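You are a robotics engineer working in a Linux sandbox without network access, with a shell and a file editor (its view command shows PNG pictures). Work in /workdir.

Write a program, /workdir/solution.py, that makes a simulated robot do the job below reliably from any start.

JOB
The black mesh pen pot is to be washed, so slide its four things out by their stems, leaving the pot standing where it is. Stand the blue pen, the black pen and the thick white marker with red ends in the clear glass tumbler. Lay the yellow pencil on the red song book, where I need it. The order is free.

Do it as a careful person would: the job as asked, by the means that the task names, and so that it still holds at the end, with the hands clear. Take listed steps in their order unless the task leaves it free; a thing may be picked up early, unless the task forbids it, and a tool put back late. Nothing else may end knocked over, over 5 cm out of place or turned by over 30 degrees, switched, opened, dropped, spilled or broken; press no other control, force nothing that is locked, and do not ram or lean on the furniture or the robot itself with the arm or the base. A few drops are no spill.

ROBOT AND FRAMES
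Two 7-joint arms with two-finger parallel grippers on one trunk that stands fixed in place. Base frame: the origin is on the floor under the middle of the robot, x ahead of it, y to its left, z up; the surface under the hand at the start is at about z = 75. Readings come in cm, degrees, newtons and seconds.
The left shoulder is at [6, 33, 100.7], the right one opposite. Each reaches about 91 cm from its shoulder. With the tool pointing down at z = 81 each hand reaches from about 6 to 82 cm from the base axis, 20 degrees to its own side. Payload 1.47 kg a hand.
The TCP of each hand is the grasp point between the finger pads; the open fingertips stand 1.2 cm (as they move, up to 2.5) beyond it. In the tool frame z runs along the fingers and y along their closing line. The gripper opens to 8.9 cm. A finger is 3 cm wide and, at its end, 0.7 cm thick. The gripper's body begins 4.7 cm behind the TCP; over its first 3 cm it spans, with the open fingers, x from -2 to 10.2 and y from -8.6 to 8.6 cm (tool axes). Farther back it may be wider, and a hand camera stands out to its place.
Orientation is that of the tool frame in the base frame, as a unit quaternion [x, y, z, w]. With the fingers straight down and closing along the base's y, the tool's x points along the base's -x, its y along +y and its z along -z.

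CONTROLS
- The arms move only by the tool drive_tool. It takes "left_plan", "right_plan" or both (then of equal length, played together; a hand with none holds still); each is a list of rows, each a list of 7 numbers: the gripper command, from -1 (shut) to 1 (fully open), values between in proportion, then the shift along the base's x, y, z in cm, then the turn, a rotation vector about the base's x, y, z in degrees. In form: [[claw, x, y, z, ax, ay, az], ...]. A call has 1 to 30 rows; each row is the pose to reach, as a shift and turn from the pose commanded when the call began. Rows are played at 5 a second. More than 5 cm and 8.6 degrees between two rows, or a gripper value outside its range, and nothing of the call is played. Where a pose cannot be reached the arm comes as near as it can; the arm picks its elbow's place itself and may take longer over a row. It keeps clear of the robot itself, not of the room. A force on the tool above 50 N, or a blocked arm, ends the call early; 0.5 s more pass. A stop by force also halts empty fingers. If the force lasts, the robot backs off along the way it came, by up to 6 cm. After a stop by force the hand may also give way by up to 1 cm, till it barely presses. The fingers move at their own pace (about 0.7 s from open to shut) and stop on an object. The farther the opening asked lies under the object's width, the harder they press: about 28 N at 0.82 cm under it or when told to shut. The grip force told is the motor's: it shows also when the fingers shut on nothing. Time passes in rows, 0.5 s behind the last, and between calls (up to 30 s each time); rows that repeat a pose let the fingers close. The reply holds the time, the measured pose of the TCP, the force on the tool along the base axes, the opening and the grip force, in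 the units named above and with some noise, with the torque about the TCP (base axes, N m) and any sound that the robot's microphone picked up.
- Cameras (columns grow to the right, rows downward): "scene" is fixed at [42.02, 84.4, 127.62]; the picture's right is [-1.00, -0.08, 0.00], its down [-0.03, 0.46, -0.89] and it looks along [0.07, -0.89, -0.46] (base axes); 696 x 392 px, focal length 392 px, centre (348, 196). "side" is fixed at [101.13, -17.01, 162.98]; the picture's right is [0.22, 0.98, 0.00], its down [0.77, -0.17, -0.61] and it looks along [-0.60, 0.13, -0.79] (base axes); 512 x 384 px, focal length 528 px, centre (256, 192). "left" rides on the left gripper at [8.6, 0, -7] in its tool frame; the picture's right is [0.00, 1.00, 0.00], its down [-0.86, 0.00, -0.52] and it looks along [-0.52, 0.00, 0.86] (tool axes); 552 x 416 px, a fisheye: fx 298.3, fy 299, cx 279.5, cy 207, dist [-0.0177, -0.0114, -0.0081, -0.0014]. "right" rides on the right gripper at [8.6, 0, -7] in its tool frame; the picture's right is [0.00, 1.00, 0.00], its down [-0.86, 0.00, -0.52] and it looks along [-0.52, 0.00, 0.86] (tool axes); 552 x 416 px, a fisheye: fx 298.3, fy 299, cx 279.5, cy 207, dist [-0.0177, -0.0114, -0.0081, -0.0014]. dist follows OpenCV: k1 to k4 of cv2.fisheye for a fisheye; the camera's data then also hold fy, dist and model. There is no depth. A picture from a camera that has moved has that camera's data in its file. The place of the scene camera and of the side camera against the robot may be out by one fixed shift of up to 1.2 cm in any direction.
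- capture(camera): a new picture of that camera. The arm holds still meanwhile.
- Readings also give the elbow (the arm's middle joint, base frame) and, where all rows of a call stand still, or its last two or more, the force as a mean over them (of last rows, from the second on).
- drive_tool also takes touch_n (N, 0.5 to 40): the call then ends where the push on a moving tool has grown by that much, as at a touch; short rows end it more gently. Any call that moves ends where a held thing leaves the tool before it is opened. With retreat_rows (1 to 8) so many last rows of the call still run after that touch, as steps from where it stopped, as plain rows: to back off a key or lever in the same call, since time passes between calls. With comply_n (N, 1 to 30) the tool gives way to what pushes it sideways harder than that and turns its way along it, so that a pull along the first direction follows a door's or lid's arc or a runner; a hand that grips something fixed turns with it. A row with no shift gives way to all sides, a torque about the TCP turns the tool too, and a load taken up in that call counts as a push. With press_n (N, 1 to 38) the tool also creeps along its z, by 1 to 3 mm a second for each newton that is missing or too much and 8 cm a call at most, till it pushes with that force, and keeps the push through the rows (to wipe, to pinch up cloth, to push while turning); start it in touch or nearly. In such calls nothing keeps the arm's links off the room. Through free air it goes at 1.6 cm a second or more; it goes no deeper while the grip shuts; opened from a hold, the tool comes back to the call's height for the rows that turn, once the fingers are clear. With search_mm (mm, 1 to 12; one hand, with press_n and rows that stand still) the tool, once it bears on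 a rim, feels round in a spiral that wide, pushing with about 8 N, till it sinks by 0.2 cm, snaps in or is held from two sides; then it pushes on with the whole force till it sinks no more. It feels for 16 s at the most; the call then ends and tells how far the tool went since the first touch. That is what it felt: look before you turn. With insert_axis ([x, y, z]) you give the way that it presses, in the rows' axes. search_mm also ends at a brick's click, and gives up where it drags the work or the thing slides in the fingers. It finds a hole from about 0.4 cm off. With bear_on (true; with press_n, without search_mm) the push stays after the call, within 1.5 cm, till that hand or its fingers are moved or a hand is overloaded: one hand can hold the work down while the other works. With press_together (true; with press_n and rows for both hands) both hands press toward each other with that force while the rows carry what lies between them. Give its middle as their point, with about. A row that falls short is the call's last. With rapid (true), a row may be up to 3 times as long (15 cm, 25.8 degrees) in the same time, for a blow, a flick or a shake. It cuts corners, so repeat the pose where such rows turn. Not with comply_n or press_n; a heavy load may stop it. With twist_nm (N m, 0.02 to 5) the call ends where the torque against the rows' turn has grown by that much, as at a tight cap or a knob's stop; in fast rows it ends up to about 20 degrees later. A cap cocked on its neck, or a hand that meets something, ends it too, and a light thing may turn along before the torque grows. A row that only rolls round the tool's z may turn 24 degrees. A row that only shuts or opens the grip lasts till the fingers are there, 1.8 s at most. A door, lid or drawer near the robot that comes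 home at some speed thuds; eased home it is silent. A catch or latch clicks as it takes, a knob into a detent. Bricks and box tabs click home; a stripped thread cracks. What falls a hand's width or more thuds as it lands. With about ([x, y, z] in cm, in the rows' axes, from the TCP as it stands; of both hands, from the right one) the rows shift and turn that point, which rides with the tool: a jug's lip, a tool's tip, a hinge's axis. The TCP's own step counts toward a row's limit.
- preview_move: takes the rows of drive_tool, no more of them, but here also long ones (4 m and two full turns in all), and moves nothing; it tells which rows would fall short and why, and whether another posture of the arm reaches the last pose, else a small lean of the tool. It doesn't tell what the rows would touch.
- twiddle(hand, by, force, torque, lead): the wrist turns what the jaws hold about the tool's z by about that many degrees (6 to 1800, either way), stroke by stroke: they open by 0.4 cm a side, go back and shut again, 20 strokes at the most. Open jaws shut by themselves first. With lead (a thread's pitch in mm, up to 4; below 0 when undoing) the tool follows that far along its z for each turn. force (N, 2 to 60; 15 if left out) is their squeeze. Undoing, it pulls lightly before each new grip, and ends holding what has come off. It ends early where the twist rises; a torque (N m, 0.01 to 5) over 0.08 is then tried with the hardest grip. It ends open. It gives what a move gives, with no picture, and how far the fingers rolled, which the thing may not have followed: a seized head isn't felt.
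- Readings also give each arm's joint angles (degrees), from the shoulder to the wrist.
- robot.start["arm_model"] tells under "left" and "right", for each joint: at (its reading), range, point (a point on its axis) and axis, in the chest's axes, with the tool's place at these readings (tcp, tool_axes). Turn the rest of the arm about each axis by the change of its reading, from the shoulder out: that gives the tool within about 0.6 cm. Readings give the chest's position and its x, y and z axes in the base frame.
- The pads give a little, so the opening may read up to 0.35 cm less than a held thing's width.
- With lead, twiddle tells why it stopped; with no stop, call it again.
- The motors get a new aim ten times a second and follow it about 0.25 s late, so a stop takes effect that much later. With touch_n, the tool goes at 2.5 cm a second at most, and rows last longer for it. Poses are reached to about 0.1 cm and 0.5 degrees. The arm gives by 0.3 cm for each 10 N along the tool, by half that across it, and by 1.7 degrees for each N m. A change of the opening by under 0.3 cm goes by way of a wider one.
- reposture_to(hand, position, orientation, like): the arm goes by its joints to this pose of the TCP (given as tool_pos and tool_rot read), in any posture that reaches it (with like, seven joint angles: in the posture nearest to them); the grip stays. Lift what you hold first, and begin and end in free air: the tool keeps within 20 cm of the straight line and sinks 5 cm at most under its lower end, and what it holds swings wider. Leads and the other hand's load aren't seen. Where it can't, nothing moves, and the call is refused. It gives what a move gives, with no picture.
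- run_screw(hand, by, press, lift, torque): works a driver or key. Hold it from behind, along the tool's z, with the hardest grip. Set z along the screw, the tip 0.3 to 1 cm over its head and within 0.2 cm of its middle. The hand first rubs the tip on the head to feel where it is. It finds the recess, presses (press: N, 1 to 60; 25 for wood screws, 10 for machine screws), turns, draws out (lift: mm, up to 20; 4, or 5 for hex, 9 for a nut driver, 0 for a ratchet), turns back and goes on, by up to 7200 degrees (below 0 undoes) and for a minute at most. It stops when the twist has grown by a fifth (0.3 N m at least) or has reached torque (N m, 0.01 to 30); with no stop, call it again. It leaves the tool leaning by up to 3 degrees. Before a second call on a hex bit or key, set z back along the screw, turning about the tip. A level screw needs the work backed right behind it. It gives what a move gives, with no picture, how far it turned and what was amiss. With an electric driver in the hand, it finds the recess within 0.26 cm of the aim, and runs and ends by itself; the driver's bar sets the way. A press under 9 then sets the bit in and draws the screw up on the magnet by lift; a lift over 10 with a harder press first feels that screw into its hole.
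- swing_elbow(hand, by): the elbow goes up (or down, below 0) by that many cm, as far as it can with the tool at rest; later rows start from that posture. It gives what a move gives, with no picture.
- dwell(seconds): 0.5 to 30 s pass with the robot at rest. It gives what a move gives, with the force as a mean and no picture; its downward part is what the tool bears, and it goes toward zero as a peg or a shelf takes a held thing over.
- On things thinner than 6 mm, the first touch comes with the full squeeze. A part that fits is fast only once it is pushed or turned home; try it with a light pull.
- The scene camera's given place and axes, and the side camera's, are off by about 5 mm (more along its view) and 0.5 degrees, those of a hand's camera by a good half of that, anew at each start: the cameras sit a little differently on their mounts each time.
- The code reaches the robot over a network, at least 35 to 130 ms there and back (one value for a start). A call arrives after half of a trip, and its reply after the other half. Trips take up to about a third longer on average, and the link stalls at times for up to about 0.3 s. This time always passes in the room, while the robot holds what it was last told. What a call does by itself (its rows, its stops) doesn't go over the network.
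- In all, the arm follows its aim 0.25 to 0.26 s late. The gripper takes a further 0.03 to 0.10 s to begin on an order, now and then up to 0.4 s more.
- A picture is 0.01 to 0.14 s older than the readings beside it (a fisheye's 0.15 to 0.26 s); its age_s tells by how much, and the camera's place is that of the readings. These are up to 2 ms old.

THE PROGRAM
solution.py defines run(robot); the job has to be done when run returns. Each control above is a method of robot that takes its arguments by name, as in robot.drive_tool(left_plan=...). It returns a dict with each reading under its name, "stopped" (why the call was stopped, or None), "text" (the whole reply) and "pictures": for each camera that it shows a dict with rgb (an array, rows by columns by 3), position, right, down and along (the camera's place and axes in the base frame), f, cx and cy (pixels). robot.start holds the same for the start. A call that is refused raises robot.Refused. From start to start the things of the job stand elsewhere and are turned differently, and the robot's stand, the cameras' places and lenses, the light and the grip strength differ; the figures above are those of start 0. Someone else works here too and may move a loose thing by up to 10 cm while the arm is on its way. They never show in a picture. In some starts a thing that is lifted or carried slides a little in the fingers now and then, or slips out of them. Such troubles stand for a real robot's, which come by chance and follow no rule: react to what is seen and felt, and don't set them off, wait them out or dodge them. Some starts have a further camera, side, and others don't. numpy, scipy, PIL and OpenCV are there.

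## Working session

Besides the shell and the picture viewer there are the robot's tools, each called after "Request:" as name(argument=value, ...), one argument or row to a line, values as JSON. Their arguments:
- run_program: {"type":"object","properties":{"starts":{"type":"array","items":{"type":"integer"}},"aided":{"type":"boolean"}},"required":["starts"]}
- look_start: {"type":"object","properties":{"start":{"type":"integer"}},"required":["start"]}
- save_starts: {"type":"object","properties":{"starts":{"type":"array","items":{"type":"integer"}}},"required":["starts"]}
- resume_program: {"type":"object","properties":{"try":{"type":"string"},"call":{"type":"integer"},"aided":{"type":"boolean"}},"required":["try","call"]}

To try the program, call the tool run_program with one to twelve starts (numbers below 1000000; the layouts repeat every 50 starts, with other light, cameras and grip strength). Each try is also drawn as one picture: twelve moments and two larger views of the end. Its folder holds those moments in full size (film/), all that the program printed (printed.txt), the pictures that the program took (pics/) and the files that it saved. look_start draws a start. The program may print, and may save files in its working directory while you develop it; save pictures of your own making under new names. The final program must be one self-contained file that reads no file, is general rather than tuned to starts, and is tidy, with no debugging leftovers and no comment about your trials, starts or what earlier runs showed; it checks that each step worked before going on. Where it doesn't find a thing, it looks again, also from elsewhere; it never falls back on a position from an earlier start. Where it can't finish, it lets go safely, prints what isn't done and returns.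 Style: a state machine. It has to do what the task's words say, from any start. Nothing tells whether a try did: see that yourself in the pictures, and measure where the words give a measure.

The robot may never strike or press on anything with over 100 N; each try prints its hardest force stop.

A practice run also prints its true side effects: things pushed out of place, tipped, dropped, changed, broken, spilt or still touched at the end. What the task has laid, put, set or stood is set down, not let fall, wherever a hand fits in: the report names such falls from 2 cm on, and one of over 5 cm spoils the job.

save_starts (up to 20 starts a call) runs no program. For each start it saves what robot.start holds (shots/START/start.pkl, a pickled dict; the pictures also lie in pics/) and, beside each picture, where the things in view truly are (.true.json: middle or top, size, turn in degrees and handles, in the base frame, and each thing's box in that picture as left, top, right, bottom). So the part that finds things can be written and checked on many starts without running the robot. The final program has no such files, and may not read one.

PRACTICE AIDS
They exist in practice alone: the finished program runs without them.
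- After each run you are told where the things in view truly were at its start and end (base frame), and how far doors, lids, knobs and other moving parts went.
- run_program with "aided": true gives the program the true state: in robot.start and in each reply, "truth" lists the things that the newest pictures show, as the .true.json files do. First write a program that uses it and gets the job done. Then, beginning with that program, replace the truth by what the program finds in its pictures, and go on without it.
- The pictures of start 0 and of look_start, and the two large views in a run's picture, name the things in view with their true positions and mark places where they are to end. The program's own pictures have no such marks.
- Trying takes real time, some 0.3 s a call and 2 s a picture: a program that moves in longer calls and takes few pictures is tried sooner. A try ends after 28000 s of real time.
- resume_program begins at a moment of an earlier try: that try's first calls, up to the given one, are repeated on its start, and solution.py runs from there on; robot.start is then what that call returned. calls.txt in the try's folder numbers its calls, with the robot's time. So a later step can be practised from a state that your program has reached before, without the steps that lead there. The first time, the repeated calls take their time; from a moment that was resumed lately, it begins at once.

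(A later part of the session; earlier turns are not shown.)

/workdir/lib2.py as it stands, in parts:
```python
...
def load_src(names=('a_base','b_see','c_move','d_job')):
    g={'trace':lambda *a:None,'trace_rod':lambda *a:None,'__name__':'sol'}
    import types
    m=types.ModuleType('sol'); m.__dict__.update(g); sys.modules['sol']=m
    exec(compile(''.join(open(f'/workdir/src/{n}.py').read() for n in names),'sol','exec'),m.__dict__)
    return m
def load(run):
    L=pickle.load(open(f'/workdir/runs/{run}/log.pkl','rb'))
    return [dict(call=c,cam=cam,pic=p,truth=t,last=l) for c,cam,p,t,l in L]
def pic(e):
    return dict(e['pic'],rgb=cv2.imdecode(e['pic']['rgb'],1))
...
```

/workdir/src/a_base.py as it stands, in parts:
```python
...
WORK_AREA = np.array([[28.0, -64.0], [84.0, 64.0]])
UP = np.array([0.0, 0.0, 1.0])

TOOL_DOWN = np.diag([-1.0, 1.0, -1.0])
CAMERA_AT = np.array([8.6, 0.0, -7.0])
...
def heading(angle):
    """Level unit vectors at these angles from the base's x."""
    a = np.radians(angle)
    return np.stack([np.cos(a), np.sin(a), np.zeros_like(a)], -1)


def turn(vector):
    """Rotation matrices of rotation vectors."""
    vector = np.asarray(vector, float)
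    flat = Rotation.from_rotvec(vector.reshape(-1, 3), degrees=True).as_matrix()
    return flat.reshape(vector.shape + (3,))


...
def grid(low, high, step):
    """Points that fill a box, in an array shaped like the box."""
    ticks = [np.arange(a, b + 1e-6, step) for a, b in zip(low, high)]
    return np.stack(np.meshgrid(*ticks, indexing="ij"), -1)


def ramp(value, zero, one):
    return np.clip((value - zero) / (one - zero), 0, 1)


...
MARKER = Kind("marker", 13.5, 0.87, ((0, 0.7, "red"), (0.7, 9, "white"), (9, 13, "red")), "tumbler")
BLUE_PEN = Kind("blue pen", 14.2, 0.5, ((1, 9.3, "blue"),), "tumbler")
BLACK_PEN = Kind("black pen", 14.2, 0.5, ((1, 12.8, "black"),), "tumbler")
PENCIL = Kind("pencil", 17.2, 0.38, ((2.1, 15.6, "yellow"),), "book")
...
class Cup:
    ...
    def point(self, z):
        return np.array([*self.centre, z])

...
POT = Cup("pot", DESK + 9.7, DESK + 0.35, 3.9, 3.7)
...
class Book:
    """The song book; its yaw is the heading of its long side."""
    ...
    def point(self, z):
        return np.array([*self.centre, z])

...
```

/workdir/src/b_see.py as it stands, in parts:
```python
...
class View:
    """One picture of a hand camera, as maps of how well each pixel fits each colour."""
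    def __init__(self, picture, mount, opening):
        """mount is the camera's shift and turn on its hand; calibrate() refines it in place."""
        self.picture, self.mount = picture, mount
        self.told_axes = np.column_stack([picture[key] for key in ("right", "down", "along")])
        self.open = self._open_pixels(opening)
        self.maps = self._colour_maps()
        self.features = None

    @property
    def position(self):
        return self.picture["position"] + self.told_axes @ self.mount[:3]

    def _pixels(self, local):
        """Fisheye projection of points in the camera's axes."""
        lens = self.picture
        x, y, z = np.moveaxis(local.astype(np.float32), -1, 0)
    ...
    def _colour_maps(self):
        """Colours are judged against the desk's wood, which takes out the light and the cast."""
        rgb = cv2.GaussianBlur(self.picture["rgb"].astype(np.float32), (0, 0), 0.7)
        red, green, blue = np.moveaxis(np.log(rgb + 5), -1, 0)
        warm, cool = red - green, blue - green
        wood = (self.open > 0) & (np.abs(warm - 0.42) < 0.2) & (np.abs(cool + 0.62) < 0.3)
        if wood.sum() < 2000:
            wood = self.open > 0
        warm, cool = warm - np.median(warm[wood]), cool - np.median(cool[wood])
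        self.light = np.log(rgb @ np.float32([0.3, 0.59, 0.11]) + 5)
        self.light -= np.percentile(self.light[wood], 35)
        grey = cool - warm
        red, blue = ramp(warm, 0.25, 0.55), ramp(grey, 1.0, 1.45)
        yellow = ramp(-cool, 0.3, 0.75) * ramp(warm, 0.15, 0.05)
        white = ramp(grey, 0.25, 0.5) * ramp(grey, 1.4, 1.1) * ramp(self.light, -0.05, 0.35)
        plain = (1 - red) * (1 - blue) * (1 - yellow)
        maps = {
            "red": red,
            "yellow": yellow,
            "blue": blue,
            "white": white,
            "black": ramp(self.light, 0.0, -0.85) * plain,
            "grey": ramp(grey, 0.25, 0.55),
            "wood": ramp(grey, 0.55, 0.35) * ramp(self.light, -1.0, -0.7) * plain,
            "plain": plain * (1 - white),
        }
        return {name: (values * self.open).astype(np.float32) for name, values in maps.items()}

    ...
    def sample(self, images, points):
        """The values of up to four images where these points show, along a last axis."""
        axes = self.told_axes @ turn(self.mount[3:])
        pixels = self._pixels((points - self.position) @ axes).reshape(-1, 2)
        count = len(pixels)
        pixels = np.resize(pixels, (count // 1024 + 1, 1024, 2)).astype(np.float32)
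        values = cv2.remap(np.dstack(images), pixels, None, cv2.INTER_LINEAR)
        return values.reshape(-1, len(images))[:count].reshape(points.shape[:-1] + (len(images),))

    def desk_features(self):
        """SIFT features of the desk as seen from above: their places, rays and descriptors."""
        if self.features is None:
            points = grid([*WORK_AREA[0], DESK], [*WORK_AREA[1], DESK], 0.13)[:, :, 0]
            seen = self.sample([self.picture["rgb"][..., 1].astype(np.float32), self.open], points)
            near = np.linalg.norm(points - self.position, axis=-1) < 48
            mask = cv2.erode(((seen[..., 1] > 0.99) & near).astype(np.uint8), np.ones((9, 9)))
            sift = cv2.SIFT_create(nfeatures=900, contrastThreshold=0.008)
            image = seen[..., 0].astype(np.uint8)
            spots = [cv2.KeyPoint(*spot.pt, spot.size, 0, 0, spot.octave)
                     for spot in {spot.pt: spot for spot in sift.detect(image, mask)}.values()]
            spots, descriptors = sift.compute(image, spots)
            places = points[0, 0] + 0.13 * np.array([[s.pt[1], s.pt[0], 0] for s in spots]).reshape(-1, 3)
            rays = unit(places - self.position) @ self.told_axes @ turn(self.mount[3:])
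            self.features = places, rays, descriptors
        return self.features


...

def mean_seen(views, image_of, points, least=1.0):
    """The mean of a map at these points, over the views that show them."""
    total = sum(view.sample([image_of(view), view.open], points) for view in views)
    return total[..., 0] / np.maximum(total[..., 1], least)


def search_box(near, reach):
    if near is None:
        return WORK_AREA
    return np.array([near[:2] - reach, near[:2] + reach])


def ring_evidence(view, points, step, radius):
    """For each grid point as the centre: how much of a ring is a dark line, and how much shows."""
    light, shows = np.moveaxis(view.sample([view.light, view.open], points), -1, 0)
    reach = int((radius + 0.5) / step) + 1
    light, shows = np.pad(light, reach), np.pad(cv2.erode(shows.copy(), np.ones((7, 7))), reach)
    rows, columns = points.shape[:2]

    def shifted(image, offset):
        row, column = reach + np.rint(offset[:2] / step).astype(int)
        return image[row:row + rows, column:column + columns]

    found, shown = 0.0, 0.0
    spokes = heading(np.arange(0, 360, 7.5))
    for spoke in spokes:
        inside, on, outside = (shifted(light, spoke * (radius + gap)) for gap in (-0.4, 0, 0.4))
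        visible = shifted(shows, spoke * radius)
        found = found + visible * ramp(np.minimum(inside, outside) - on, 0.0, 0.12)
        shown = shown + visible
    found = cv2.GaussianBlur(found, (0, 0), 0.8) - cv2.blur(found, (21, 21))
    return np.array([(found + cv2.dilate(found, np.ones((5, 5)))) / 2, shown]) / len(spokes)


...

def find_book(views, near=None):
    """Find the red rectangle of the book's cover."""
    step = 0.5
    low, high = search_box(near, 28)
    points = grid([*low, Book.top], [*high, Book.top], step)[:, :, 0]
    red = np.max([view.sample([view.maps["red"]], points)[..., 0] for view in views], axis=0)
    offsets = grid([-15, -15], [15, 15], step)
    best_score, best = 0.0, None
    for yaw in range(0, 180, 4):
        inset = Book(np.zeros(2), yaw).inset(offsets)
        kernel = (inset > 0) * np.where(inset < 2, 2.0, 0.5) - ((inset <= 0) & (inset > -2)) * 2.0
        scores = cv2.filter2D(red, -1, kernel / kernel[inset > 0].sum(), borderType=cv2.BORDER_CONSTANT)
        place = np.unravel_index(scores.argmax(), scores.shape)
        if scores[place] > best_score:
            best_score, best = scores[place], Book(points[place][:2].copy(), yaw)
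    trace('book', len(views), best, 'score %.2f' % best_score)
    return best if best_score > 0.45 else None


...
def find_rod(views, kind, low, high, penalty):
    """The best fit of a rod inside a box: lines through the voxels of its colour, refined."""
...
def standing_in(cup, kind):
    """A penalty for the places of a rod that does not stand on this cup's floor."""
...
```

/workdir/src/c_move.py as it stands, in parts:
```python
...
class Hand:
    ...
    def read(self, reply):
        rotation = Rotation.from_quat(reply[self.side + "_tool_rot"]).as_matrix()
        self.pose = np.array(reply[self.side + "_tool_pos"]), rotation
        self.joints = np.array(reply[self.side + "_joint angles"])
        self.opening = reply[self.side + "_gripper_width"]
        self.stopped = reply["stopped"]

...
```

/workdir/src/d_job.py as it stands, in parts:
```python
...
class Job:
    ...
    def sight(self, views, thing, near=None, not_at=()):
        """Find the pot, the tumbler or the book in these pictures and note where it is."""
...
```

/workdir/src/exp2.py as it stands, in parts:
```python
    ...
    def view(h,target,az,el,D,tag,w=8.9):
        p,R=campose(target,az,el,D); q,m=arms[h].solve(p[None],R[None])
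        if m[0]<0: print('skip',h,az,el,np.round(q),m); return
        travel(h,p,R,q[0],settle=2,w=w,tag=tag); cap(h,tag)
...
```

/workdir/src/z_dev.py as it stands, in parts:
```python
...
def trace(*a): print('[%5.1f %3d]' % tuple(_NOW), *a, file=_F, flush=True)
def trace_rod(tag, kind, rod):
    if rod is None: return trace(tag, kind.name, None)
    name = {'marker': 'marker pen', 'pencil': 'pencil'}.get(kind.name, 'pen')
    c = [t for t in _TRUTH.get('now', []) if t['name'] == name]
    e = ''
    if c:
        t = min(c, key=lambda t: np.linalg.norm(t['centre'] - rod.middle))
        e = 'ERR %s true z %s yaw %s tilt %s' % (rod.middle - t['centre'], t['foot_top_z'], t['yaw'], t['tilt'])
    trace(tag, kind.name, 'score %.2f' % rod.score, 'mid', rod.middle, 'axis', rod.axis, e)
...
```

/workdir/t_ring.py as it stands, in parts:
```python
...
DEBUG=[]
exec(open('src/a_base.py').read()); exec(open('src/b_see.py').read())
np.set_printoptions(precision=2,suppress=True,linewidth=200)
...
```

View /workdir/v/a.png

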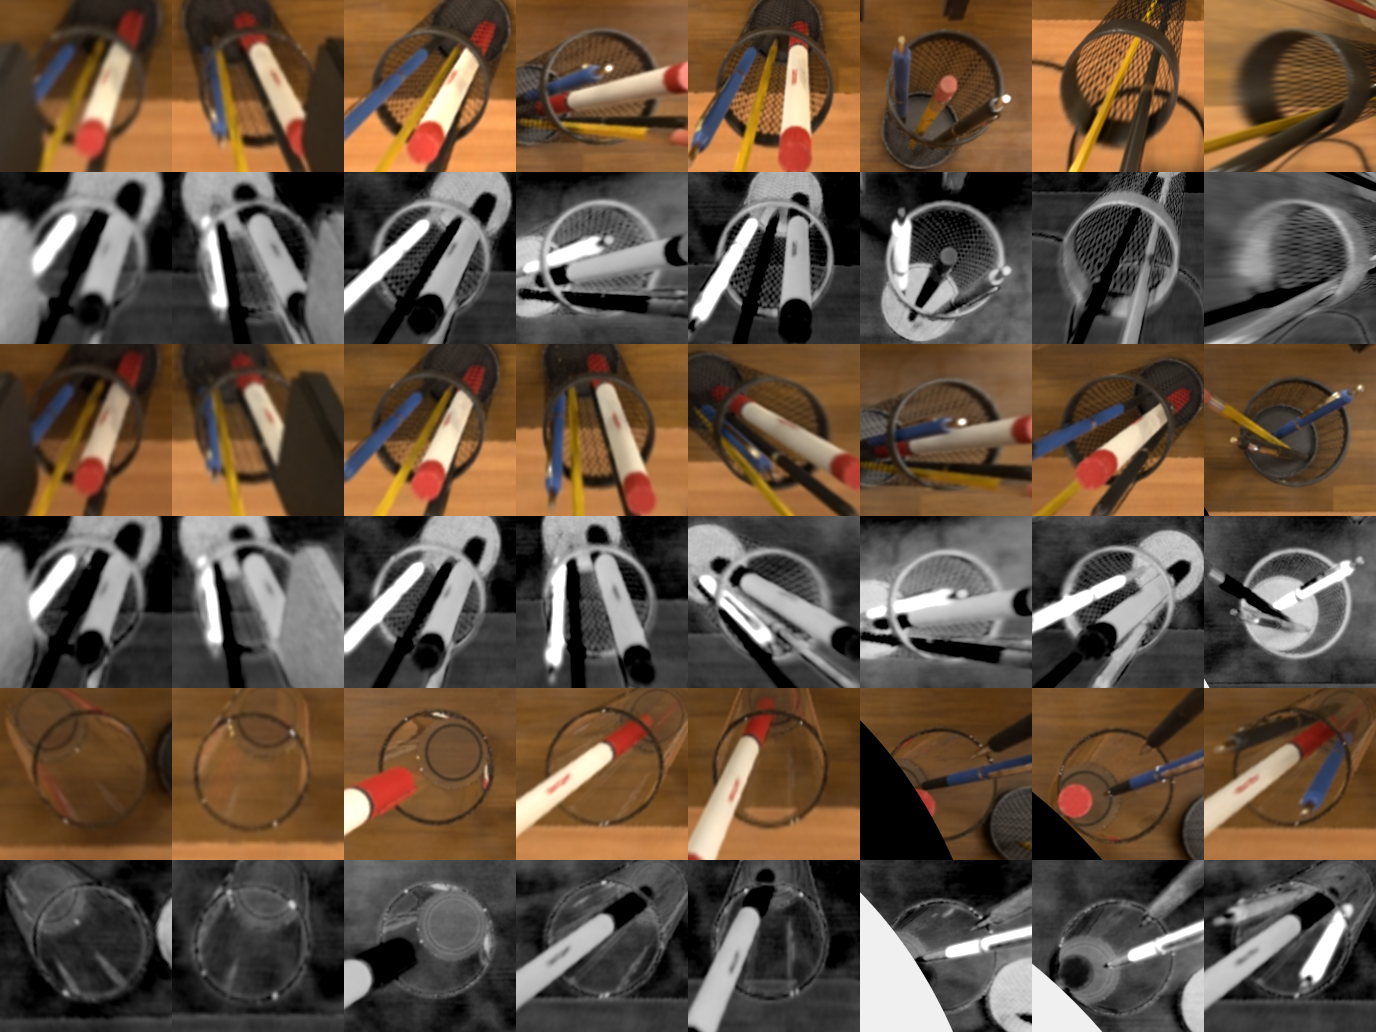

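```bash
cd /workdir && cat > t_ring2.py <<'EOF'
from lib2 import *
S=load_src()
from scipy.optimize import least_squares
def ev(view,img,points,step,radius,gap,full):
    light, shows = np.moveaxis(view.sample([img, view.open], points), -1, 0)
    reach = int((radius + gap+0.1) / step) + 1
    light, shows = np.pad(light, reach), np.pad(cv2.erode(shows.copy(), np.ones((7, 7))), reach)
    rows, columns = points.shape[:2]
    def shifted(image, offset):
        row, column = reach + np.rint(offset[:2] / step).astype(int)
        return image[row:row + rows, column:column + columns]
    found, shown = 0.0, 0.0
    spokes = S.heading(np.arange(0, 360, 6.0))
    for spoke in spokes:
        inside, on, outside = (shifted(light, spoke * (radius + g)) for g in (-gap, 0, gap))
        visible = shifted(shows, spoke * radius)
        found = found + visible * S.ramp(np.minimum(inside, outside) - on, 0.2*full, full)
        shown = shown + visible
    found=cv2.GaussianBlur(found,(0,0),0.8)- cv2.blur(found, (21, 21))
    return found/len(spokes),shown/len(spokes)
res={}
variants={'pen pot':[(3.9,84.7,0.4,0.2),(4.0,84.7,0.4,0.2),(3.8,84.7,0.4,0.2),(3.9,84.7,0.5,0.2),(3.9,84.7,0.4,0.12),(3.9,84.7,0.4,0.3)],
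 'tumbler':[(3.92,84.2,0.4,0.12),(3.92,84.2,0.3,0.12),(3.85,84.2,0.3,0.12),(4.0,84.2,0.3,0.12),(3.92,84.2,0.3,0.2),(3.92,84.2,0.3,0.08)]}
for run in ['006_start0']+['007_start%d'%i for i in range(1,7)]:
    L=load(run)
    if len(L)>100: L=L[:4]+L[-50:]
    for e in L[::2]:
        p=pic(e); v=S.View(p,np.zeros(6),e['last'][e['cam']+'_gripper_width'])
        rgb=cv2.GaussianBlur(p['rgb'].astype(np.float32),(0,0),0.7)
        r,g,b=np.moveaxis(np.log(rgb+5),-1,0)
        for t in e['truth']:
            if t['name'] not in variants: continue
            c=np.array(t['centre'][:2])
            d=v.position-np.array([*c,84.5])
            if np.linalg.norm(d)>45: continue
            for k,(rad,z,gap,full) in enumerate(variants[t['name']]):
                pts=S.grid([*(c-14),z],[*(c+14),z],0.125)[:,:,0]
                f,s=ev(v,(r-b) if t['name']=='pen pot' else v.light,pts,0.125,rad,gap,full)
                sc=f/(s+0.2)
                near=np.linalg.norm(pts[...,:2]-c,axis=-1)<1.2
                i=np.unravel_index(np.where(near,sc,-9).argmax(),sc.shape)
                res.setdefault((t['name'],k),[]).append([sc[i],sc[np.linalg.norm(pts[...,:2]-c,axis=-1)>2].max(),s[112,112],np.linalg.norm(d),np.degrees(np.arcsin(d[2]/np.linalg.norm(d))),*(pts[i][:2]-c),int(run[-1]),e['call']])
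pickle.dump(res,open('ring2.pkl','wb'))
for k,r in res.items():
    r=np.array(r); g=(r[:,2]>0.7)&(r[:,4]>35)
    print(k,variants[k[0]][k[1]],g.sum(),'true pct',np.percentile(r[g,0],[0,5,50,95]),'false',np.percentile(r[g,1],[50,95,100]),'ratio',np.percentile(r[g,0]/r[g,1],[0,5,50]))
EOF
time python3 t_ring2.py
```

```text
('pen pot', 0) (3.9, 84.7, 0.4, 0.2) 107 true pct [0.1  0.17 0.3  0.42] false [0.09 0.14 0.23] ratio [0.51 1.78 3.18]
('pen pot', 1) (4.0, 84.7, 0.4, 0.2) 107 true pct [0.08 0.15 0.28 0.4 ] false [0.09 0.15 0.21] ratio [0.55 1.46 2.94]
('pen pot', 2) (3.8, 84.7, 0.4, 0.2) 107 true pct [0.1  0.15 0.27 0.41] false [0.09 0.14 0.23] ratio [0.46 1.36 2.77]
('pen pot', 3) (3.9, 84.7, 0.5, 0.2) 107 true pct [0.11 0.21 0.33 0.45] false [0.11 0.17 0.23] ratio [0.5  1.59 2.87]
('pen pot', 4) (3.9, 84.7, 0.4, 0.12) 107 true pct [0.14 0.2  0.33 0.45] false [0.12 0.18 0.29] ratio [0.48 1.52 2.72]
('pen pot', 5) (3.9, 84.7, 0.4, 0.3) 107 true pct [0.07 0.11 0.26 0.37] false [0.07 0.12 0.18] ratio [0.56 1.58 3.39]
('tumbler', 0) (3.92, 84.2, 0.4, 0.12) 78 true pct [0.19 0.24 0.38 0.51] false [0.17 0.32 0.38] ratio [0.67 1.04 2.06]
('tumbler', 1) (3.92, 84.2, 0.3, 0.12) 78 true pct [0.18 0.21 0.34 0.47] false [0.15 0.26 0.31] ratio [0.83 1.14 2.21]
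('tumbler', 2) (3.85, 84.2, 0.3, 0.12) 78 true pct [0.2  0.23 0.34 0.46] false [0.15 0.26 0.29] ratio [0.8  1.14 2.27]
('tumbler', 3) (4.0, 84.2, 0.3, 0.12) 78 true pct [0.16 0.17 0.27 0.42] false [0.15 0.29 0.35] ratio [0.83 1.03 1.91]
('tumbler', 4) (3.92, 84.2, 0.3, 0.2) 78 true pct [0.16 0.19 0.31 0.42] false [0.13 0.23 0.3 ] ratio [0.93 1.18 2.22]
('tumbler', 5) (3.92, 84.2, 0.3, 0.08) 78 true pct [0.18 0.23 0.36 0.48] false [0.16 0.3  0.34] ratio [0.76 1.09 2.09]
real	0m25.432s
user	0m25.379s
sys	0m0.206s
```

```bash
cd /workdir && python3 - <<'EOF'
s=open('t_ring2.py').read()
a=s.index('def ev('); b=s.index('res={}')
s=s[:a]+'''def ev(view,img,points,step,radius,gap,full,n,dil):
    light, shows = np.moveaxis(view.sample([img, view.open], points), -1, 0)
    shows=cv2.erode(shows.copy(), np.ones((7, 7)))
    light=light.copy()
    reach = int((radius + gap+0.1) / step) + 1
    light, shows = np.pad(light, reach), np.pad(shows, reach)
    rows, columns = points.shape[:2]
    def shifted(image, offset):
        row, column = reach + np.rint(offset[:2] / step).astype(int)
        return image[row:row + rows, column:column + columns]
    found, shown = 0.0, 0.0
    arcs = S.heading(np.arange(0, 360, 3.0)).reshape(-1,n,3)
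    for arc in arcs:
        inside, on, outside = (sum(shifted(light, spoke * (radius + g)) for spoke in arc)/n for g in (-gap, 0, gap))
        visible = shifted(shows, arc[n//2] * radius)
        line=S.ramp(np.minimum(inside, outside) - on, 0.25*full, full).astype(np.float32)
        if dil: line=(line+cv2.dilate(line,np.ones((3,3))))/2
        found = found + visible * line
        shown = shown + visible
    return found/len(arcs),shown/len(arcs)
'''+s[b:]
a=s.index('variants={'); b=s.index("for run in")
s=s[:a]+'''variants={'pen pot':[(3.9,84.7,0.45,0.15,4,1),(3.9,84.7,0.45,0.15,6,1),(3.9,84.7,0.45,0.15,10,1),(3.9,84.7,0.45,0.1,6,1),(3.9,84.7,0.45,0.22,6,1),(3.9,84.7,0.45,0.15,6,0)],
 'tumbler':[(3.88,84.2,0.3,0.12,4,1),(3.88,84.2,0.3,0.12,6,1),(3.88,84.2,0.3,0.12,10,1),(3.88,84.2,0.3,0.08,6,1),(3.88,84.2,0.3,0.18,6,1),(3.88,84.2,0.3,0.12,6,0)]}
'''+s[b:]
s=s.replace('(rad,z,gap,full) in','(rad,z,gap,full,n,dil) in').replace('rad,gap,full)','rad,gap,full,n,dil)')
s=s.replace("sc=f/(s+0.2)","sc=f/(s+0.2)\n                for o in e['truth']:\n                    if o is not t and o['name'] in variants: sc[np.linalg.norm(pts[...,:2]-o['centre'][:2],axis=-1)<5]=0")
open('t_ring2.py','w').write(s)
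EOF
time python3 t_ring2.py; python3 -c "
import pickle,numpy as np
np.set_printoptions(precision=2,suppress=True,linewidth=200)
res=pickle.load(open('/workdir/ring2.pkl','rb'))
for n in ('pen pot','tumbler'):
    r=np.array(res[(n,1)]); r=r[(r[:,2]>0.3)&(r[:,4]>20)]; print(r[np.argsort(r[:,0]/r[:,1])[:16]])
"
```

```text
('pen pot', 0) (3.9, 84.7, 0.45, 0.15, 4, 1) 106 true pct [0.26 0.35 0.59 0.71] false [0.22 0.32 0.39] ratio [1.04 1.56 2.61]
('pen pot', 1) (3.9, 84.7, 0.45, 0.15, 6, 1) 106 true pct [0.24 0.37 0.6  0.72] false [0.23 0.34 0.38] ratio [1.16 1.5  2.51]
('pen pot', 2) (3.9, 84.7, 0.45, 0.15, 10, 1) 107 true pct [0.21 0.4  0.65 0.76] false [0.25 0.37 0.45] ratio [0.91 1.48 2.46]
('pen pot', 3) (3.9, 84.7, 0.45, 0.1, 6, 1) 106 true pct [0.32 0.42 0.64 0.75] false [0.28 0.42 0.49] ratio [1.15 1.29 2.21]
('pen pot', 4) (3.9, 84.7, 0.45, 0.22, 6, 1) 106 true pct [0.19 0.3  0.55 0.67] false [0.2  0.28 0.35] ratio [1.03 1.64 2.63]
('pen pot', 5) (3.9, 84.7, 0.45, 0.15, 6, 0) 106 true pct [0.23 0.33 0.55 0.7 ] false [0.21 0.3  0.38] ratio [1.17 1.56 2.51]
('tumbler', 0) (3.88, 84.2, 0.3, 0.12, 4, 1) 78 true pct [0.4  0.49 0.62 0.78] false [0.26 0.41 0.43] ratio [1.29 1.53 2.33]
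('tumbler', 1) (3.88, 84.2, 0.3, 0.12, 6, 1) 78 true pct [0.4  0.48 0.64 0.78] false [0.27 0.41 0.46] ratio [1.21 1.48 2.27]
('tumbler', 2) (3.88, 84.2, 0.3, 0.12, 10, 1) 79 true pct [0.45 0.46 0.66 0.82] false [0.3  0.42 0.45] ratio [1.17 1.44 2.16]
('tumbler', 3) (3.88, 84.2, 0.3, 0.08, 6, 1) 78 true pct [0.44 0.52 0.66 0.8 ] false [0.31 0.43 0.5 ] ratio [1.14 1.47 2.1 ]
('tumbler', 4) (3.88, 84.2, 0.3, 0.18, 6, 1) 78 true pct [0.35 0.42 0.59 0.75] false [0.24 0.38 0.43] ratio [1.23 1.5  2.4 ]
('tumbler', 5) (3.88, 84.2, 0.3, 0.12, 6, 0) 78 true pct [0.33 0.42 0.58 0.76] false [0.25 0.39 0.43] ratio [1.23 1.34 2.2 ]
[[  0.36   0.44   0.45  25.38  62.54  -0.25   0.88   5.    32.  ]
 [  0.3    0.33   0.9   38.95  29.15   0.     0.     4.    41.  ]
 [  0.37   0.39   0.9   38.7   29.1    0.     0.     4.   122.  ]
 [  0.24   0.21   1.    44.94  42.44  -0.38   0.75   5.    11.  ]
 [  0.32   0.26   1.    38.55  29.     0.12  -0.5    2.   581.  ]
 [  0.42   0.33   0.71  23.19  75.57   0.62   0.63   5.   221.  ]
 [  0.54   0.43   0.58  18.16  32.33  -1.     0.5    5.   137.  ]
 [  0.28   0.22   1.    36.97  30.51  -0.12   0.     4.    77.  ]
 [  0.6    0.44   0.5   15.15  25.02   0.     0.     4.    94.  ]
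 [  0.5    0.35   0.8   19.67  52.48   0.38  -0.12   1.    26.  ]
 [  0.32   0.22   1.    44.94  42.16  -0.12  -0.12   6.    11.  ]
 [  0.46   0.32   0.75  19.27  52.42  -0.38   0.12   0.    26.  ]
 [  0.43   0.28   1.    25.45  49.49  -0.38  -0.12   6.    50.  ]
 [  0.52   0.34   0.8   19.24  51.95  -0.38  -0.12   6.    25.  ]
 [  0.33   0.22   1.    35.46  31.9    0.12   0.12   4.    72.  ]
 [  0.56   0.36   0.55  15.5   25.98  -0.5   -0.25   6.    91.  ]]
[[  0.15   0.29   0.7   22.1   24.77  -0.38  -0.75   4.   232.  ]
 [  0.31   0.29   0.78  39.97  28.94   0.     0.     2.   690.  ]
 [  0.42   0.35   1.    28.51  52.84   0.12   0.62   5.    62.  ]
 [  0.33   0.26   0.55  38.31  52.89  -0.25  -0.12   4.   103.  ]
 [  0.4    0.3    1.    22.39  49.37   0.     0.     4.   211.  ]
 [  0.58   0.43   0.65  19.8   59.31   0.75  -0.38   5.   148.  ]
 [  0.47   0.35   1.    24.69  49.81   0.    -0.5    5.    76.  ]
 [  0.64   0.46   1.    24.97  48.33  -0.5    0.     0.    78.  ]
 [  0.6    0.43   0.65  19.84  59.37   0.75  -0.5    5.   152.  ]
 [  0.6    0.43   0.65  19.89  59.79   0.75  -0.5    5.   144.  ]
 [  0.46   0.31   0.75  24.49  33.2    0.12  -0.5    4.   216.  ]
 [  0.27   0.18   1.    43.36  29.22   0.12   0.38   3.    61.  ]
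 [  0.53   0.35   1.    31.32  38.04  -0.62  -0.12   5.    55.  ]
 [  0.6    0.4    0.65  19.79  59.6    0.75  -0.38   5.   101.  ]
 [  0.46   0.3    0.45  35.05  33.39   0.25   0.5    2.   659.  ]
 [  0.62   0.4    1.    25.15  48.59  -0.38  -0.12   0.    43.  ]]
real	0m32.262s
user	0m32.203s
sys	0m0.200s
```

```bash
cd /workdir && mkdir -p old && cp -r src old/src1 && python3 - <<'EOF'
s=open('src/b_see.py').read()
# view: tint, no SIFT
s=s.replace("""        self.maps = self._colour_maps()
        self.features = None

    @property
    def position(self):
        return self.picture["position"] + self.told_axes @ self.mount[:3]
""","""        self.maps = self._colour_maps()

    @property
    def position(self):
        return self.picture["position"] + self.told_axes @ self.mount[:3]

    @property
    def axes(self):
        return self.told_axes @ turn(self.mount[3:])
""")
s=s.replace("""        axes = self.told_axes @ turn(self.mount[3:])
        pixels = self._pixels((points - self.position) @ axes).reshape(-1, 2)""","""        pixels = self._pixels((points - self.position) @ self.axes).reshape(-1, 2)""")
s=s.replace("        grey = cool - warm\n","        grey = cool - warm\n        self.warmth = -grey\n")
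a=s.index("    def desk_features(self):"); b=s.index("def mean_seen(")
s=s[:a].rstrip()+"\n\n\n"+s[b:]
a=s.index("def ring_evidence("); b=s.index("def find_book(")
s=s[:a]+'''def rim_scores(view, cup, points):
    """For each point of a fine grid as a cup's centre: how much of its rim is seen, and could be.

    The pot's rim is a colourless line on the warm wood, the tumbler's a thin dark one.
    """
    image, gap = (view.warmth, 0.45) if cup.name == POT.name else (view.light, 0.3)
    values, shows = np.moveaxis(view.sample([image, view.open], points), -1, 0)
    reach = int((cup.rim_radius + gap) / FINE) + 2
    values, shows = np.pad(values, reach), np.pad(cv2.erode(shows.copy(), np.ones((7, 7))), reach)
    rows, columns = points.shape[:2]

    def shifted(image, offset):
        row, column = reach + np.rint(offset[:2] / FINE).astype(int)
        return image[row:row + rows, column:column + columns]

    found, shown = 0.0, 0.0
    arcs = heading(np.arange(0, 360, 3.6)).reshape(-1, 5, 3)
    for arc in arcs:
        inside, on, outside = (sum(shifted(values, spoke * (cup.rim_radius + off)) for spoke in arc) / len(arc)
                               for off in (-gap, 0, gap))
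        line = ramp(np.minimum(inside, outside) - on, 0.04, 0.17)
        visible = shifted(shows, arc[2] * cup.rim_radius)
        found = found + visible * (line + cv2.dilate(line, np.ones((3, 3)))) / 2
        shown = shown + visible
    return np.array([found, shown]) / len(arcs)


def level_grid(near, reach, z, step):
    """A level grid round a point, or over the whole work area."""
    low, high = WORK_AREA if near is None else (near[:2] - reach, near[:2] + reach)
    return grid([*low, z], [*high, z], step)[:, :, 0]


def peak(scores, points):
    """The place and the value of the highest score on a grid."""
    best = np.unravel_index(scores.argmax(), scores.shape)
    return points[best][:2].copy(), scores[best]


def rim_near(view, cup, reach):
    """The best rim within reach of a cup's noted place: its centre, its score and its visible share."""
    points = level_grid(cup.centre, reach + cup.rim_radius + 0.6, cup.rim, FINE)
    found, shown = rim_scores(view, cup, points)
    near = np.linalg.norm(points[..., :2] - cup.centre, axis=-1) < reach
    scores = cv2.GaussianBlur(found / (shown + 0.2), (0, 0), 0.7) * near
    return (*peak(scores, points), shown[near].mean())


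def find_cup(views, cup, near=None, not_at=()):
    """Find a cup by its rim; the pot's floor is a grey disc, while the tumbler's shows the wood."""
    points = level_grid(near, 17, cup.rim, FINE)
    rims = [rim_scores(view, cup, points) for view in views]
    slack = np.ones((5, 5) if near is not None else (9, 9))
    found = sum((rim[0] + 2 * cv2.dilate(rim[0], slack)) / 3 for rim in rims)
    scores = found / (sum(rim[1] for rim in rims) + 0.4)
    points[..., 2] = cup.floor
    grey = mean_seen(views, lambda view: view.maps["grey"], points)
    radius = np.linalg.norm(grid([-5, -5], [5, 5], FINE), axis=-1)
    floor, around = (cv2.filter2D(grey, -1, part / part.sum(), borderType=cv2.BORDER_CONSTANT)
                     for part in (radius < 3.7, (radius > 4.2) & (radius < 5)))
    scores *= ramp(floor - around, 0.1, 0.4) if cup.name == POT.name else ramp(floor - around, 0.55, 0.35)
    wood = cv2.blur(mean_seen(views, lambda view: view.maps["wood"], points), (141, 141))
    scores *= ramp(wood, 0.25, 0.45)
    for place in not_at:
        scores[np.linalg.norm(points[..., :2] - place, axis=-1) < 6] = 0
    centre, score = peak(scores, points)
    trace('cup', cup.name, len(views), centre, 'score %.2f floor %.2f wood %.2f second %.2f' % (score, (floor - around).ravel()[scores.argmax()], wood.ravel()[scores.argmax()], scores[np.linalg.norm(points[..., :2] - centre, axis=-1) > 4].max()))
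    return replace(cup, centre=centre) if score > 0.25 else None


def calibrate(mount, sightings):
    """Refine a camera's mount in place, so that its rays to the middle of one rim meet there.

    Each sighting holds a rim's height and, for several views of it, the ray in the camera's axes.
    """
    def misses(trial):
        gaps = [trial / 0.25]
        for height, rays in sightings:
            places = np.array([view.picture["position"] + view.told_axes @ trial[:3] for view, _ in rays])
            ways = np.array([view.told_axes @ turn(trial[3:]) @ ray for view, ray in rays])
            hits = places + ways * (height - places[:, 2:]) / ways[:, 2:]
            gaps.append((hits - hits.mean(0))[:, :2].ravel() / 0.08)
        return np.concatenate(gaps)

    mount[:] = least_squares(misses, np.zeros(6), loss="soft_l1", f_scale=2.0).x


'''+s[b:]
a=s.index("def search_box("); b=s.index("def rim_scores(")
s=s[:a]+s[b:]
s=s.replace("""    low, high = search_box(near, 28)
    points = grid([*low, Book.top], [*high, Book.top], step)[:, :, 0]
""","""    points = level_grid(near, 28, Book.top, step)
""")
open('src/b_see.py','w').write(s)
s=open('src/a_base.py').read()
s=s.replace("UP = np.array([0.0, 0.0, 1.0])\n","UP = np.array([0.0, 0.0, 1.0])\nFINE = 0.125\n")
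open('src/a_base.py','w').write(s)
EOF
cat > t_insp.py <<'EOF'
from lib2 import *
import re
S=load_src()
from dataclasses import replace
NAME={'marker':'marker pen','pencil':'pencil','blue pen':'pen','black pen':'pen'}
def groups(run):
    """inspections: (call of last picture, cup name) from the trace"""
    out=[]
    for l in open(f'runs/{run}/trace.txt'):
        m=re.match(r'\[\s*[\d.]+\s+(\d+)\] cup (pot|tumbler) 4 ',l)
        if m: out.append((int(m[1]),m[2]))
    return out
def replay(run,quiet=False):
    L=load(run); idx={e['call']:i for i,e in enumerate(L)}
    mounts={'left':np.zeros(6),'right':np.zeros(6)}; sight={'left':[],'right':[]}
    for call,name in groups(run):
        if call not in idx: continue
        es=L[idx[call]-3:idx[call]+1]
        if len({e['cam'] for e in es})>1: continue
        cam=es[0]['cam']
        views=[S.View(pic(e),mounts[cam],e['last'][cam+'_gripper_width']) for e in es]
        truth=es[1]['truth']
        tc=[t for t in truth if t['name']=={'pot':'pen pot'}.get(name,name)][0]['centre']
        cup=S.find_cup(views,S.POT if name=='pot' else S.TUMBLER,np.array(tc[:2])+[1.03,-0.57])
        if cup is None: print(run,call,name,'NOT FOUND'); continue
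        rays=[]
        for v in views:
            c,sc,sh=S.rim_near(v,cup,1.5)
            if sc>0.3: rays.append((v,(np.array([*c,cup.rim])-v.position)@v.axes))
        sight[cam].append((cup.rim,rays)); S.calibrate(mounts[cam],sight[cam])
        cs=np.array([S.rim_near(v,cup,1.5)[0] for v in views])
        cup=replace(cup,centre=np.median(cs,0))
        if not quiet: print(run,call,cam,name,len(rays),'mount',mounts[cam],'err',cup.centre-tc[:2],'spread',cs.std(0))
        yield call,views,cup,truth,es
def err(kind,rod,truth):
    c=[t for t in truth if t['name']==NAME[kind.name]]
    if not c: return np.full(3,9.)
    return rod.middle-min(c,key=lambda t:np.linalg.norm(t['centre']-rod.middle))['centre']
if __name__=='__main__':
  for run in sys.argv[1:]:
    for call,views,cup,truth,es in replay(run):
        s=''
        for kind in S.KINDS:
            rod=S.find_rod(views,kind,cup.point(75)-[9,9,0],cup.point(94)+[9,9,0],S.standing_in(cup,kind))
            e=err(kind,rod,truth) if rod else None
            s+=' | %s %.2f %s'%(kind.name[:3],rod.score,e if np.linalg.norm(e)<1.5 else '--') if rod else ' | none'
        print('    ',s)
EOF
(python3 t_insp.py 007_start1 007_start2 > o1.txt & python3 t_insp.py 007_start4 007_start5 > o2.txt; wait); cat o1.txt o2.txt
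```

```text
007_start1 22 right pot 4 mount [ 0.1  -0.18  0.03  0.07  0.04  0.01] err [ 0.16 -0.01] spread [0.05 0.1 ]
      | mar 0.79 [ 0.15 -0.25  0.24] | blu 0.61 [ 0.22 -0.06  0.26] | bla 0.23 [0.57 0.66 0.03] | pen 0.71 [ 0.06 -0.05 -0.07]
007_start1 46 right tumbler 4 mount [ 0.12 -0.18  0.03  0.07  0.05  0.01] err [ 0.13 -0.09] spread [0.05 0.  ]
      | mar 0.80 [-0.08 -0.12  0.12] | blu -0.59 -- | bla 0.11 -- | pen -0.00 --
007_start1 55 right pot 4 mount [ 0.14 -0.21  0.02  0.08  0.05  0.01] err [0.03 0.05] spread [0.   0.09]
      | mar 0.06 -- | blu 0.57 [ 0.2  -0.06  0.21] | bla 0.40 [-0.1  -0.06  0.19] | pen 0.72 [ 0.07 -0.05 -0.08]
007_start1 80 right tumbler 4 mount [ 0.15 -0.21  0.02  0.09  0.06  0.01] err [ 0.01 -0.09] spread [0.05 0.  ]
      | mar 0.78 [-0.07 -0.08  0.07] | blu 0.58 [0.13 0.19 0.3 ] | bla 0.10 -- | pen -0.00 --
007_start1 89 right pot 4 mount [ 0.16 -0.21  0.01  0.09  0.06  0.01] err [0.03 0.05] spread [0.   0.09]
      | mar 0.09 -- | blu -0.00 -- | bla 0.43 [ 0.01 -0.03  0.07] | pen 0.80 [ 0.04 -0.02 -0.04]
007_start1 115 right tumbler 4 mount [ 0.17 -0.21  0.01  0.09  0.06  0.01] err [ 0.01 -0.09] spread [0.05 0.  ]
      | mar 0.80 [-0.1  -0.08  0.06] | blu 0.63 [0.11 0.16 0.23] | bla 0.62 [ 0.07 -0.01  0.13] | pen 0.00 --
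007_start1 125 left pot 4 mount [-0.05  0.31  0.01 -0.12 -0.02  0.  ] err [ 0.03 -0.01] spread [0.05 0.06]
      | mar 0.00 -- | blu -0.00 -- | bla 0.09 -- | pen 0.87 [-0.06 -0.07 -0.05]
007_start2 544 right pot 4 mount [0.19 0.01 0.01 0.   0.1  0.01] err [0.03 0.05] spread [0.05 0.05]
      | mar 0.78 [ 0.21 -0.02  0.12] | blu 0.53 [0.31 0.08 0.04] | bla 0.16 [-0.05  0.24 -0.07] | pen 0.64 [-0.05  0.07  0.03]
007_start2 568 right tumbler 4 mount [ 0.22 -0.    0.02 -0.    0.1   0.01] err [0.13 0.1 ] spread [0.  0.1]
      | mar 0.86 [0.08 0.21 0.22] | blu -0.00 -- | bla 0.06 -- | pen 0.01 --
007_start2 577 right tumbler 4 mount [ 0.22 -0.01  0.02 -0.    0.1   0.01] err [0.13 0.1 ] spread [0.05 0.06]
      | mar 0.85 [0.01 0.21 0.12] | blu -0.00 -- | bla 0.07 -- | pen 0.01 --
007_start2 586 right tumbler 4 mount [ 0.22 -0.02  0.02  0.    0.11  0.01] err [0.13 0.16] spread [0.   0.05]
      | mar 0.86 [0.03 0.22 0.19] | blu -0.00 -- | bla 0.07 -- | pen 0.01 --
007_start2 595 right pot 4 mount [ 0.21 -0.01  0.04  0.    0.11  0.01] err [-0.03  0.12] spread [0.06 0.06]
      | mar 0.09 -- | blu 0.43 [0.22 0.35 0.05] | bla 0.14 -- | pen 0.34 [0.19 0.06 0.12]
007_start2 618 right tumbler 4 mount [ 0.21 -0.01  0.05  0.01  0.1   0.01] err [0.01 0.16] spread [0.05 0.05]
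      | mar 0.74 [ 0.15  0.1  -0.06] | blu 0.42 [-0.1   0.22  0.28] | bla 0.07 [-0.7  -0.08 -0.37] | pen 0.01 --
007_start2 628 right tumbler 4 mount [ 0.2  -0.01  0.06  0.01  0.1   0.  ] err [0.07 0.16] spread [0.06 0.05]
      | mar 0.74 [ 0.18  0.07 -0.11] | blu 0.43 [-0.04  0.3   0.07] | bla 0.04 -- | pen 0.01 --
007_start2 637 right tumbler 4 mount [ 0.19 -0.    0.07  0.02  0.1   0.01] err [0.13 0.16] spread [0.09 0.05]
      | mar 0.74 [ 0.2   0.12 -0.09] | blu 0.43 [ 0.09 -0.04 -0.12] | bla 0.06 -- | pen -0.00 --
007_start2 647 right pot 4 mount [0.2  0.01 0.09 0.02 0.1  0.  ] err [0.03 0.12] spread [0.05 0.1 ]
      | mar 0.04 -- | blu -0.00 -- | bla 0.19 [-0.79  0.45  0.13] | pen 0.44 [ 0.12  0.29 -0.04]
007_start2 659 right pot 4 mount [ 0.21 -0.    0.09  0.    0.09 -0.01] err [-0.09  0.24] spread [0.   0.06]
      | mar 0.12 -- | blu -0.04 -- | bla 0.19 [-0.62  0.61  0.07] | pen 0.54 [ 0.16  0.3  -0.08]
007_start2 679 right pot 4 mount [ 0.21  0.01  0.11  0.01  0.09 -0.01] err [-0.09  0.12] spread [0.05 0.1 ]
      | mar 0.05 -- | blu -0.00 -- | bla 0.17 [-0.69  0.44  0.16] | pen 0.45 [ 0.11  0.25 -0.02]
007_start2 690 left pot 4 mount [-0.01  0.17  0.   -0.07 -0.    0.  ] err [-0.09  0.05] spread [0.05 0.  ]
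      | mar 0.06 -- | blu -0.00 [-0.33 -0.37 -0.14] | bla 0.10 [ 0.45 -0.95  0.25] | pen 0.70 [-0.    0.1  -0.12]
007_start4 22 right pot 4 mount [-0.06  0.01  0.01 -0.   -0.02  0.  ] err [ 0.09 -0.01] spread [0.06 0.06]
      | mar 0.81 [ 0.08 -0.22  0.27] | blu 0.55 [ 0.23 -0.06  0.25] | bla 0.18 [ 0.21  0.23 -0.05] | pen 0.68 [ 0.03 -0.02 -0.05]
007_start4 46 right tumbler 4 mount [-0.06  0.02  0.01 -0.   -0.03  0.01] err [ 0.14 -0.03] spread [0.   0.06]
      | mar 0.83 [0.23 0.02 0.18] | blu -0.00 -- | bla 0.08 -- | pen 0.00 --
007_start4 56 right pot 4 mount [-0.05  0.01  0.02 -0.   -0.02  0.01] err [ 0.03 -0.01] spread [0.05 0.06]
      | mar 0.03 -- | blu 0.55 [ 0.22 -0.02  0.21] | bla 0.38 [0.02 0.05 0.13] | pen 0.71 [ 0.09  0.02 -0.05]
007_start4 79 right tumbler 4 mount [-0.05  0.01  0.02  0.   -0.02  0.01] err [ 0.14 -0.03] spread [0.   0.06]
      | mar 0.72 [0.21 0.01 0.23] | blu 0.53 [ 0.11 -0.13  0.38] | bla 0.21 -- | pen 0.02 --
007_start4 89 right pot 4 mount [-0.04  0.01  0.03  0.   -0.02  0.01] err [ 0.16 -0.07] spread [0.   0.05]
      | mar 0.01 -- | blu -0.00 -- | bla 0.38 [ 0.08 -0.01  0.15] | pen 0.80 [ 0.05 -0.   -0.03]
007_start4 118 right pot 4 mount [-0.04  0.01  0.03  0.01 -0.02  0.01] err [ 0.16 -0.07] spread [0.05 0.05]
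      | mar 0.02 -- | blu -0.00 -- | bla 0.10 [0.76 0.65 0.6 ] | pen 0.78 [ 0.1  -0.01 -0.01]
007_start4 127 right tumbler 4 mount [-0.04  0.01  0.04  0.01 -0.02  0.01] err [ 0.14 -0.03] spread [0.   0.06]
      | mar 0.73 [0.23 0.06 0.18] | blu 0.51 [ 0.11 -0.11  0.36] | bla 0.21 -- | pen 0.01 --
007_start4 137 left pot 4 mount [-0.11  0.03  0.01 -0.01 -0.05 -0.  ] err [ 0.03 -0.07] spread [0.05 0.05]
      | mar 0.02 -- | blu -0.00 [0.1  0.97 0.02] | bla 0.12 -- | pen 0.78 [-0.04 -0.09 -0.03]
007_start5 22 right pot 4 mount [ 0.32  0.34  0.03 -0.12  0.12 -0.  ] err [0.03 0.12] spread [0.  0.1]
      | mar 0.78 [0.24 0.07 0.19] | blu 0.59 [ 0.18 -0.01  0.28] | bla 0.21 [0.08 0.07 0.08] | pen 0.70 [ 0.14  0.04 -0.02]
007_start5 46 right tumbler 4 mount [ 0.29  0.36  0.05 -0.12  0.12  0.  ] err [0.01 0.04] spread [0.05 0.  ]
      | mar 0.78 [0.01 0.02 0.35] | blu 0.01 -- | bla 0.06 -- | pen 0.03 --
007_start5 55 right pot 4 mount [ 0.29  0.3   0.07 -0.1   0.1  -0.  ] err [0.03 0.24] spread [0.09 0.06]
      | mar 0.13 -- | blu 0.57 [ 0.14 -0.03  0.29] | bla 0.42 [0.05 0.08 0.18] | pen 0.73 [ 0.11  0.01 -0.03]
007_start5 78 right tumbler 4 mount [ 0.29  0.33  0.08 -0.1   0.1   0.  ] err [0.07 0.04] spread [0.06 0.09]
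      | mar 0.80 [ 0.02 -0.04  0.33] | blu 0.60 [0.05 0.32 0.34] | bla 0.15 -- | pen 0.03 --
007_start5 87 right pot 4 mount [ 0.3   0.31  0.1  -0.09  0.1  -0.  ] err [0.03 0.12] spread [0.05 0.1 ]
      | mar 0.10 -- | blu -0.00 -- | bla 0.41 [0.11 0.06 0.2 ] | pen 0.83 [ 0.05  0.03 -0.03]
007_start5 134 right pot 4 mount [ 0.31  0.3   0.11 -0.08  0.1  -0.01] err [0.03 0.05] spread [0.05 0.11]
      | mar 0.11 -- | blu -0.00 -- | bla 0.51 [0.   0.16 0.34] | pen 0.84 [ 0.07  0.02 -0.04]
007_start5 181 left pot 4 mount [ 0.17 -0.12  0.    0.05  0.07 -0.  ] err [ 0.03 -0.07] spread [0.   0.05]
      | mar 0.01 -- | blu 0.00 -- | bla 0.32 [ 0.21 -0.13  0.19] | pen 0.83 [-0.08 -0.07 -0.03]
007_start5 215 right pot 4 mount [ 0.32  0.29  0.11 -0.07  0.1  -0.01] err [0.03 0.18] spread [0.   0.05]
      | mar 0.13 -- | blu 0.01 -- | bla 0.23 [0.07 0.2  0.07] | pen 0.00 --
007_start5 237 right tumbler 4 mount [ 0.31  0.31  0.13 -0.07  0.09 -0.01] err [0.14 0.04] spread [0.05 0.09]
      | mar 0.79 [-0.01 -0.09  0.24] | blu 0.62 [0.03 0.35 0.29] | bla 0.31 [ 0.35 -0.2  -0.15] | pen -0.01 --
```

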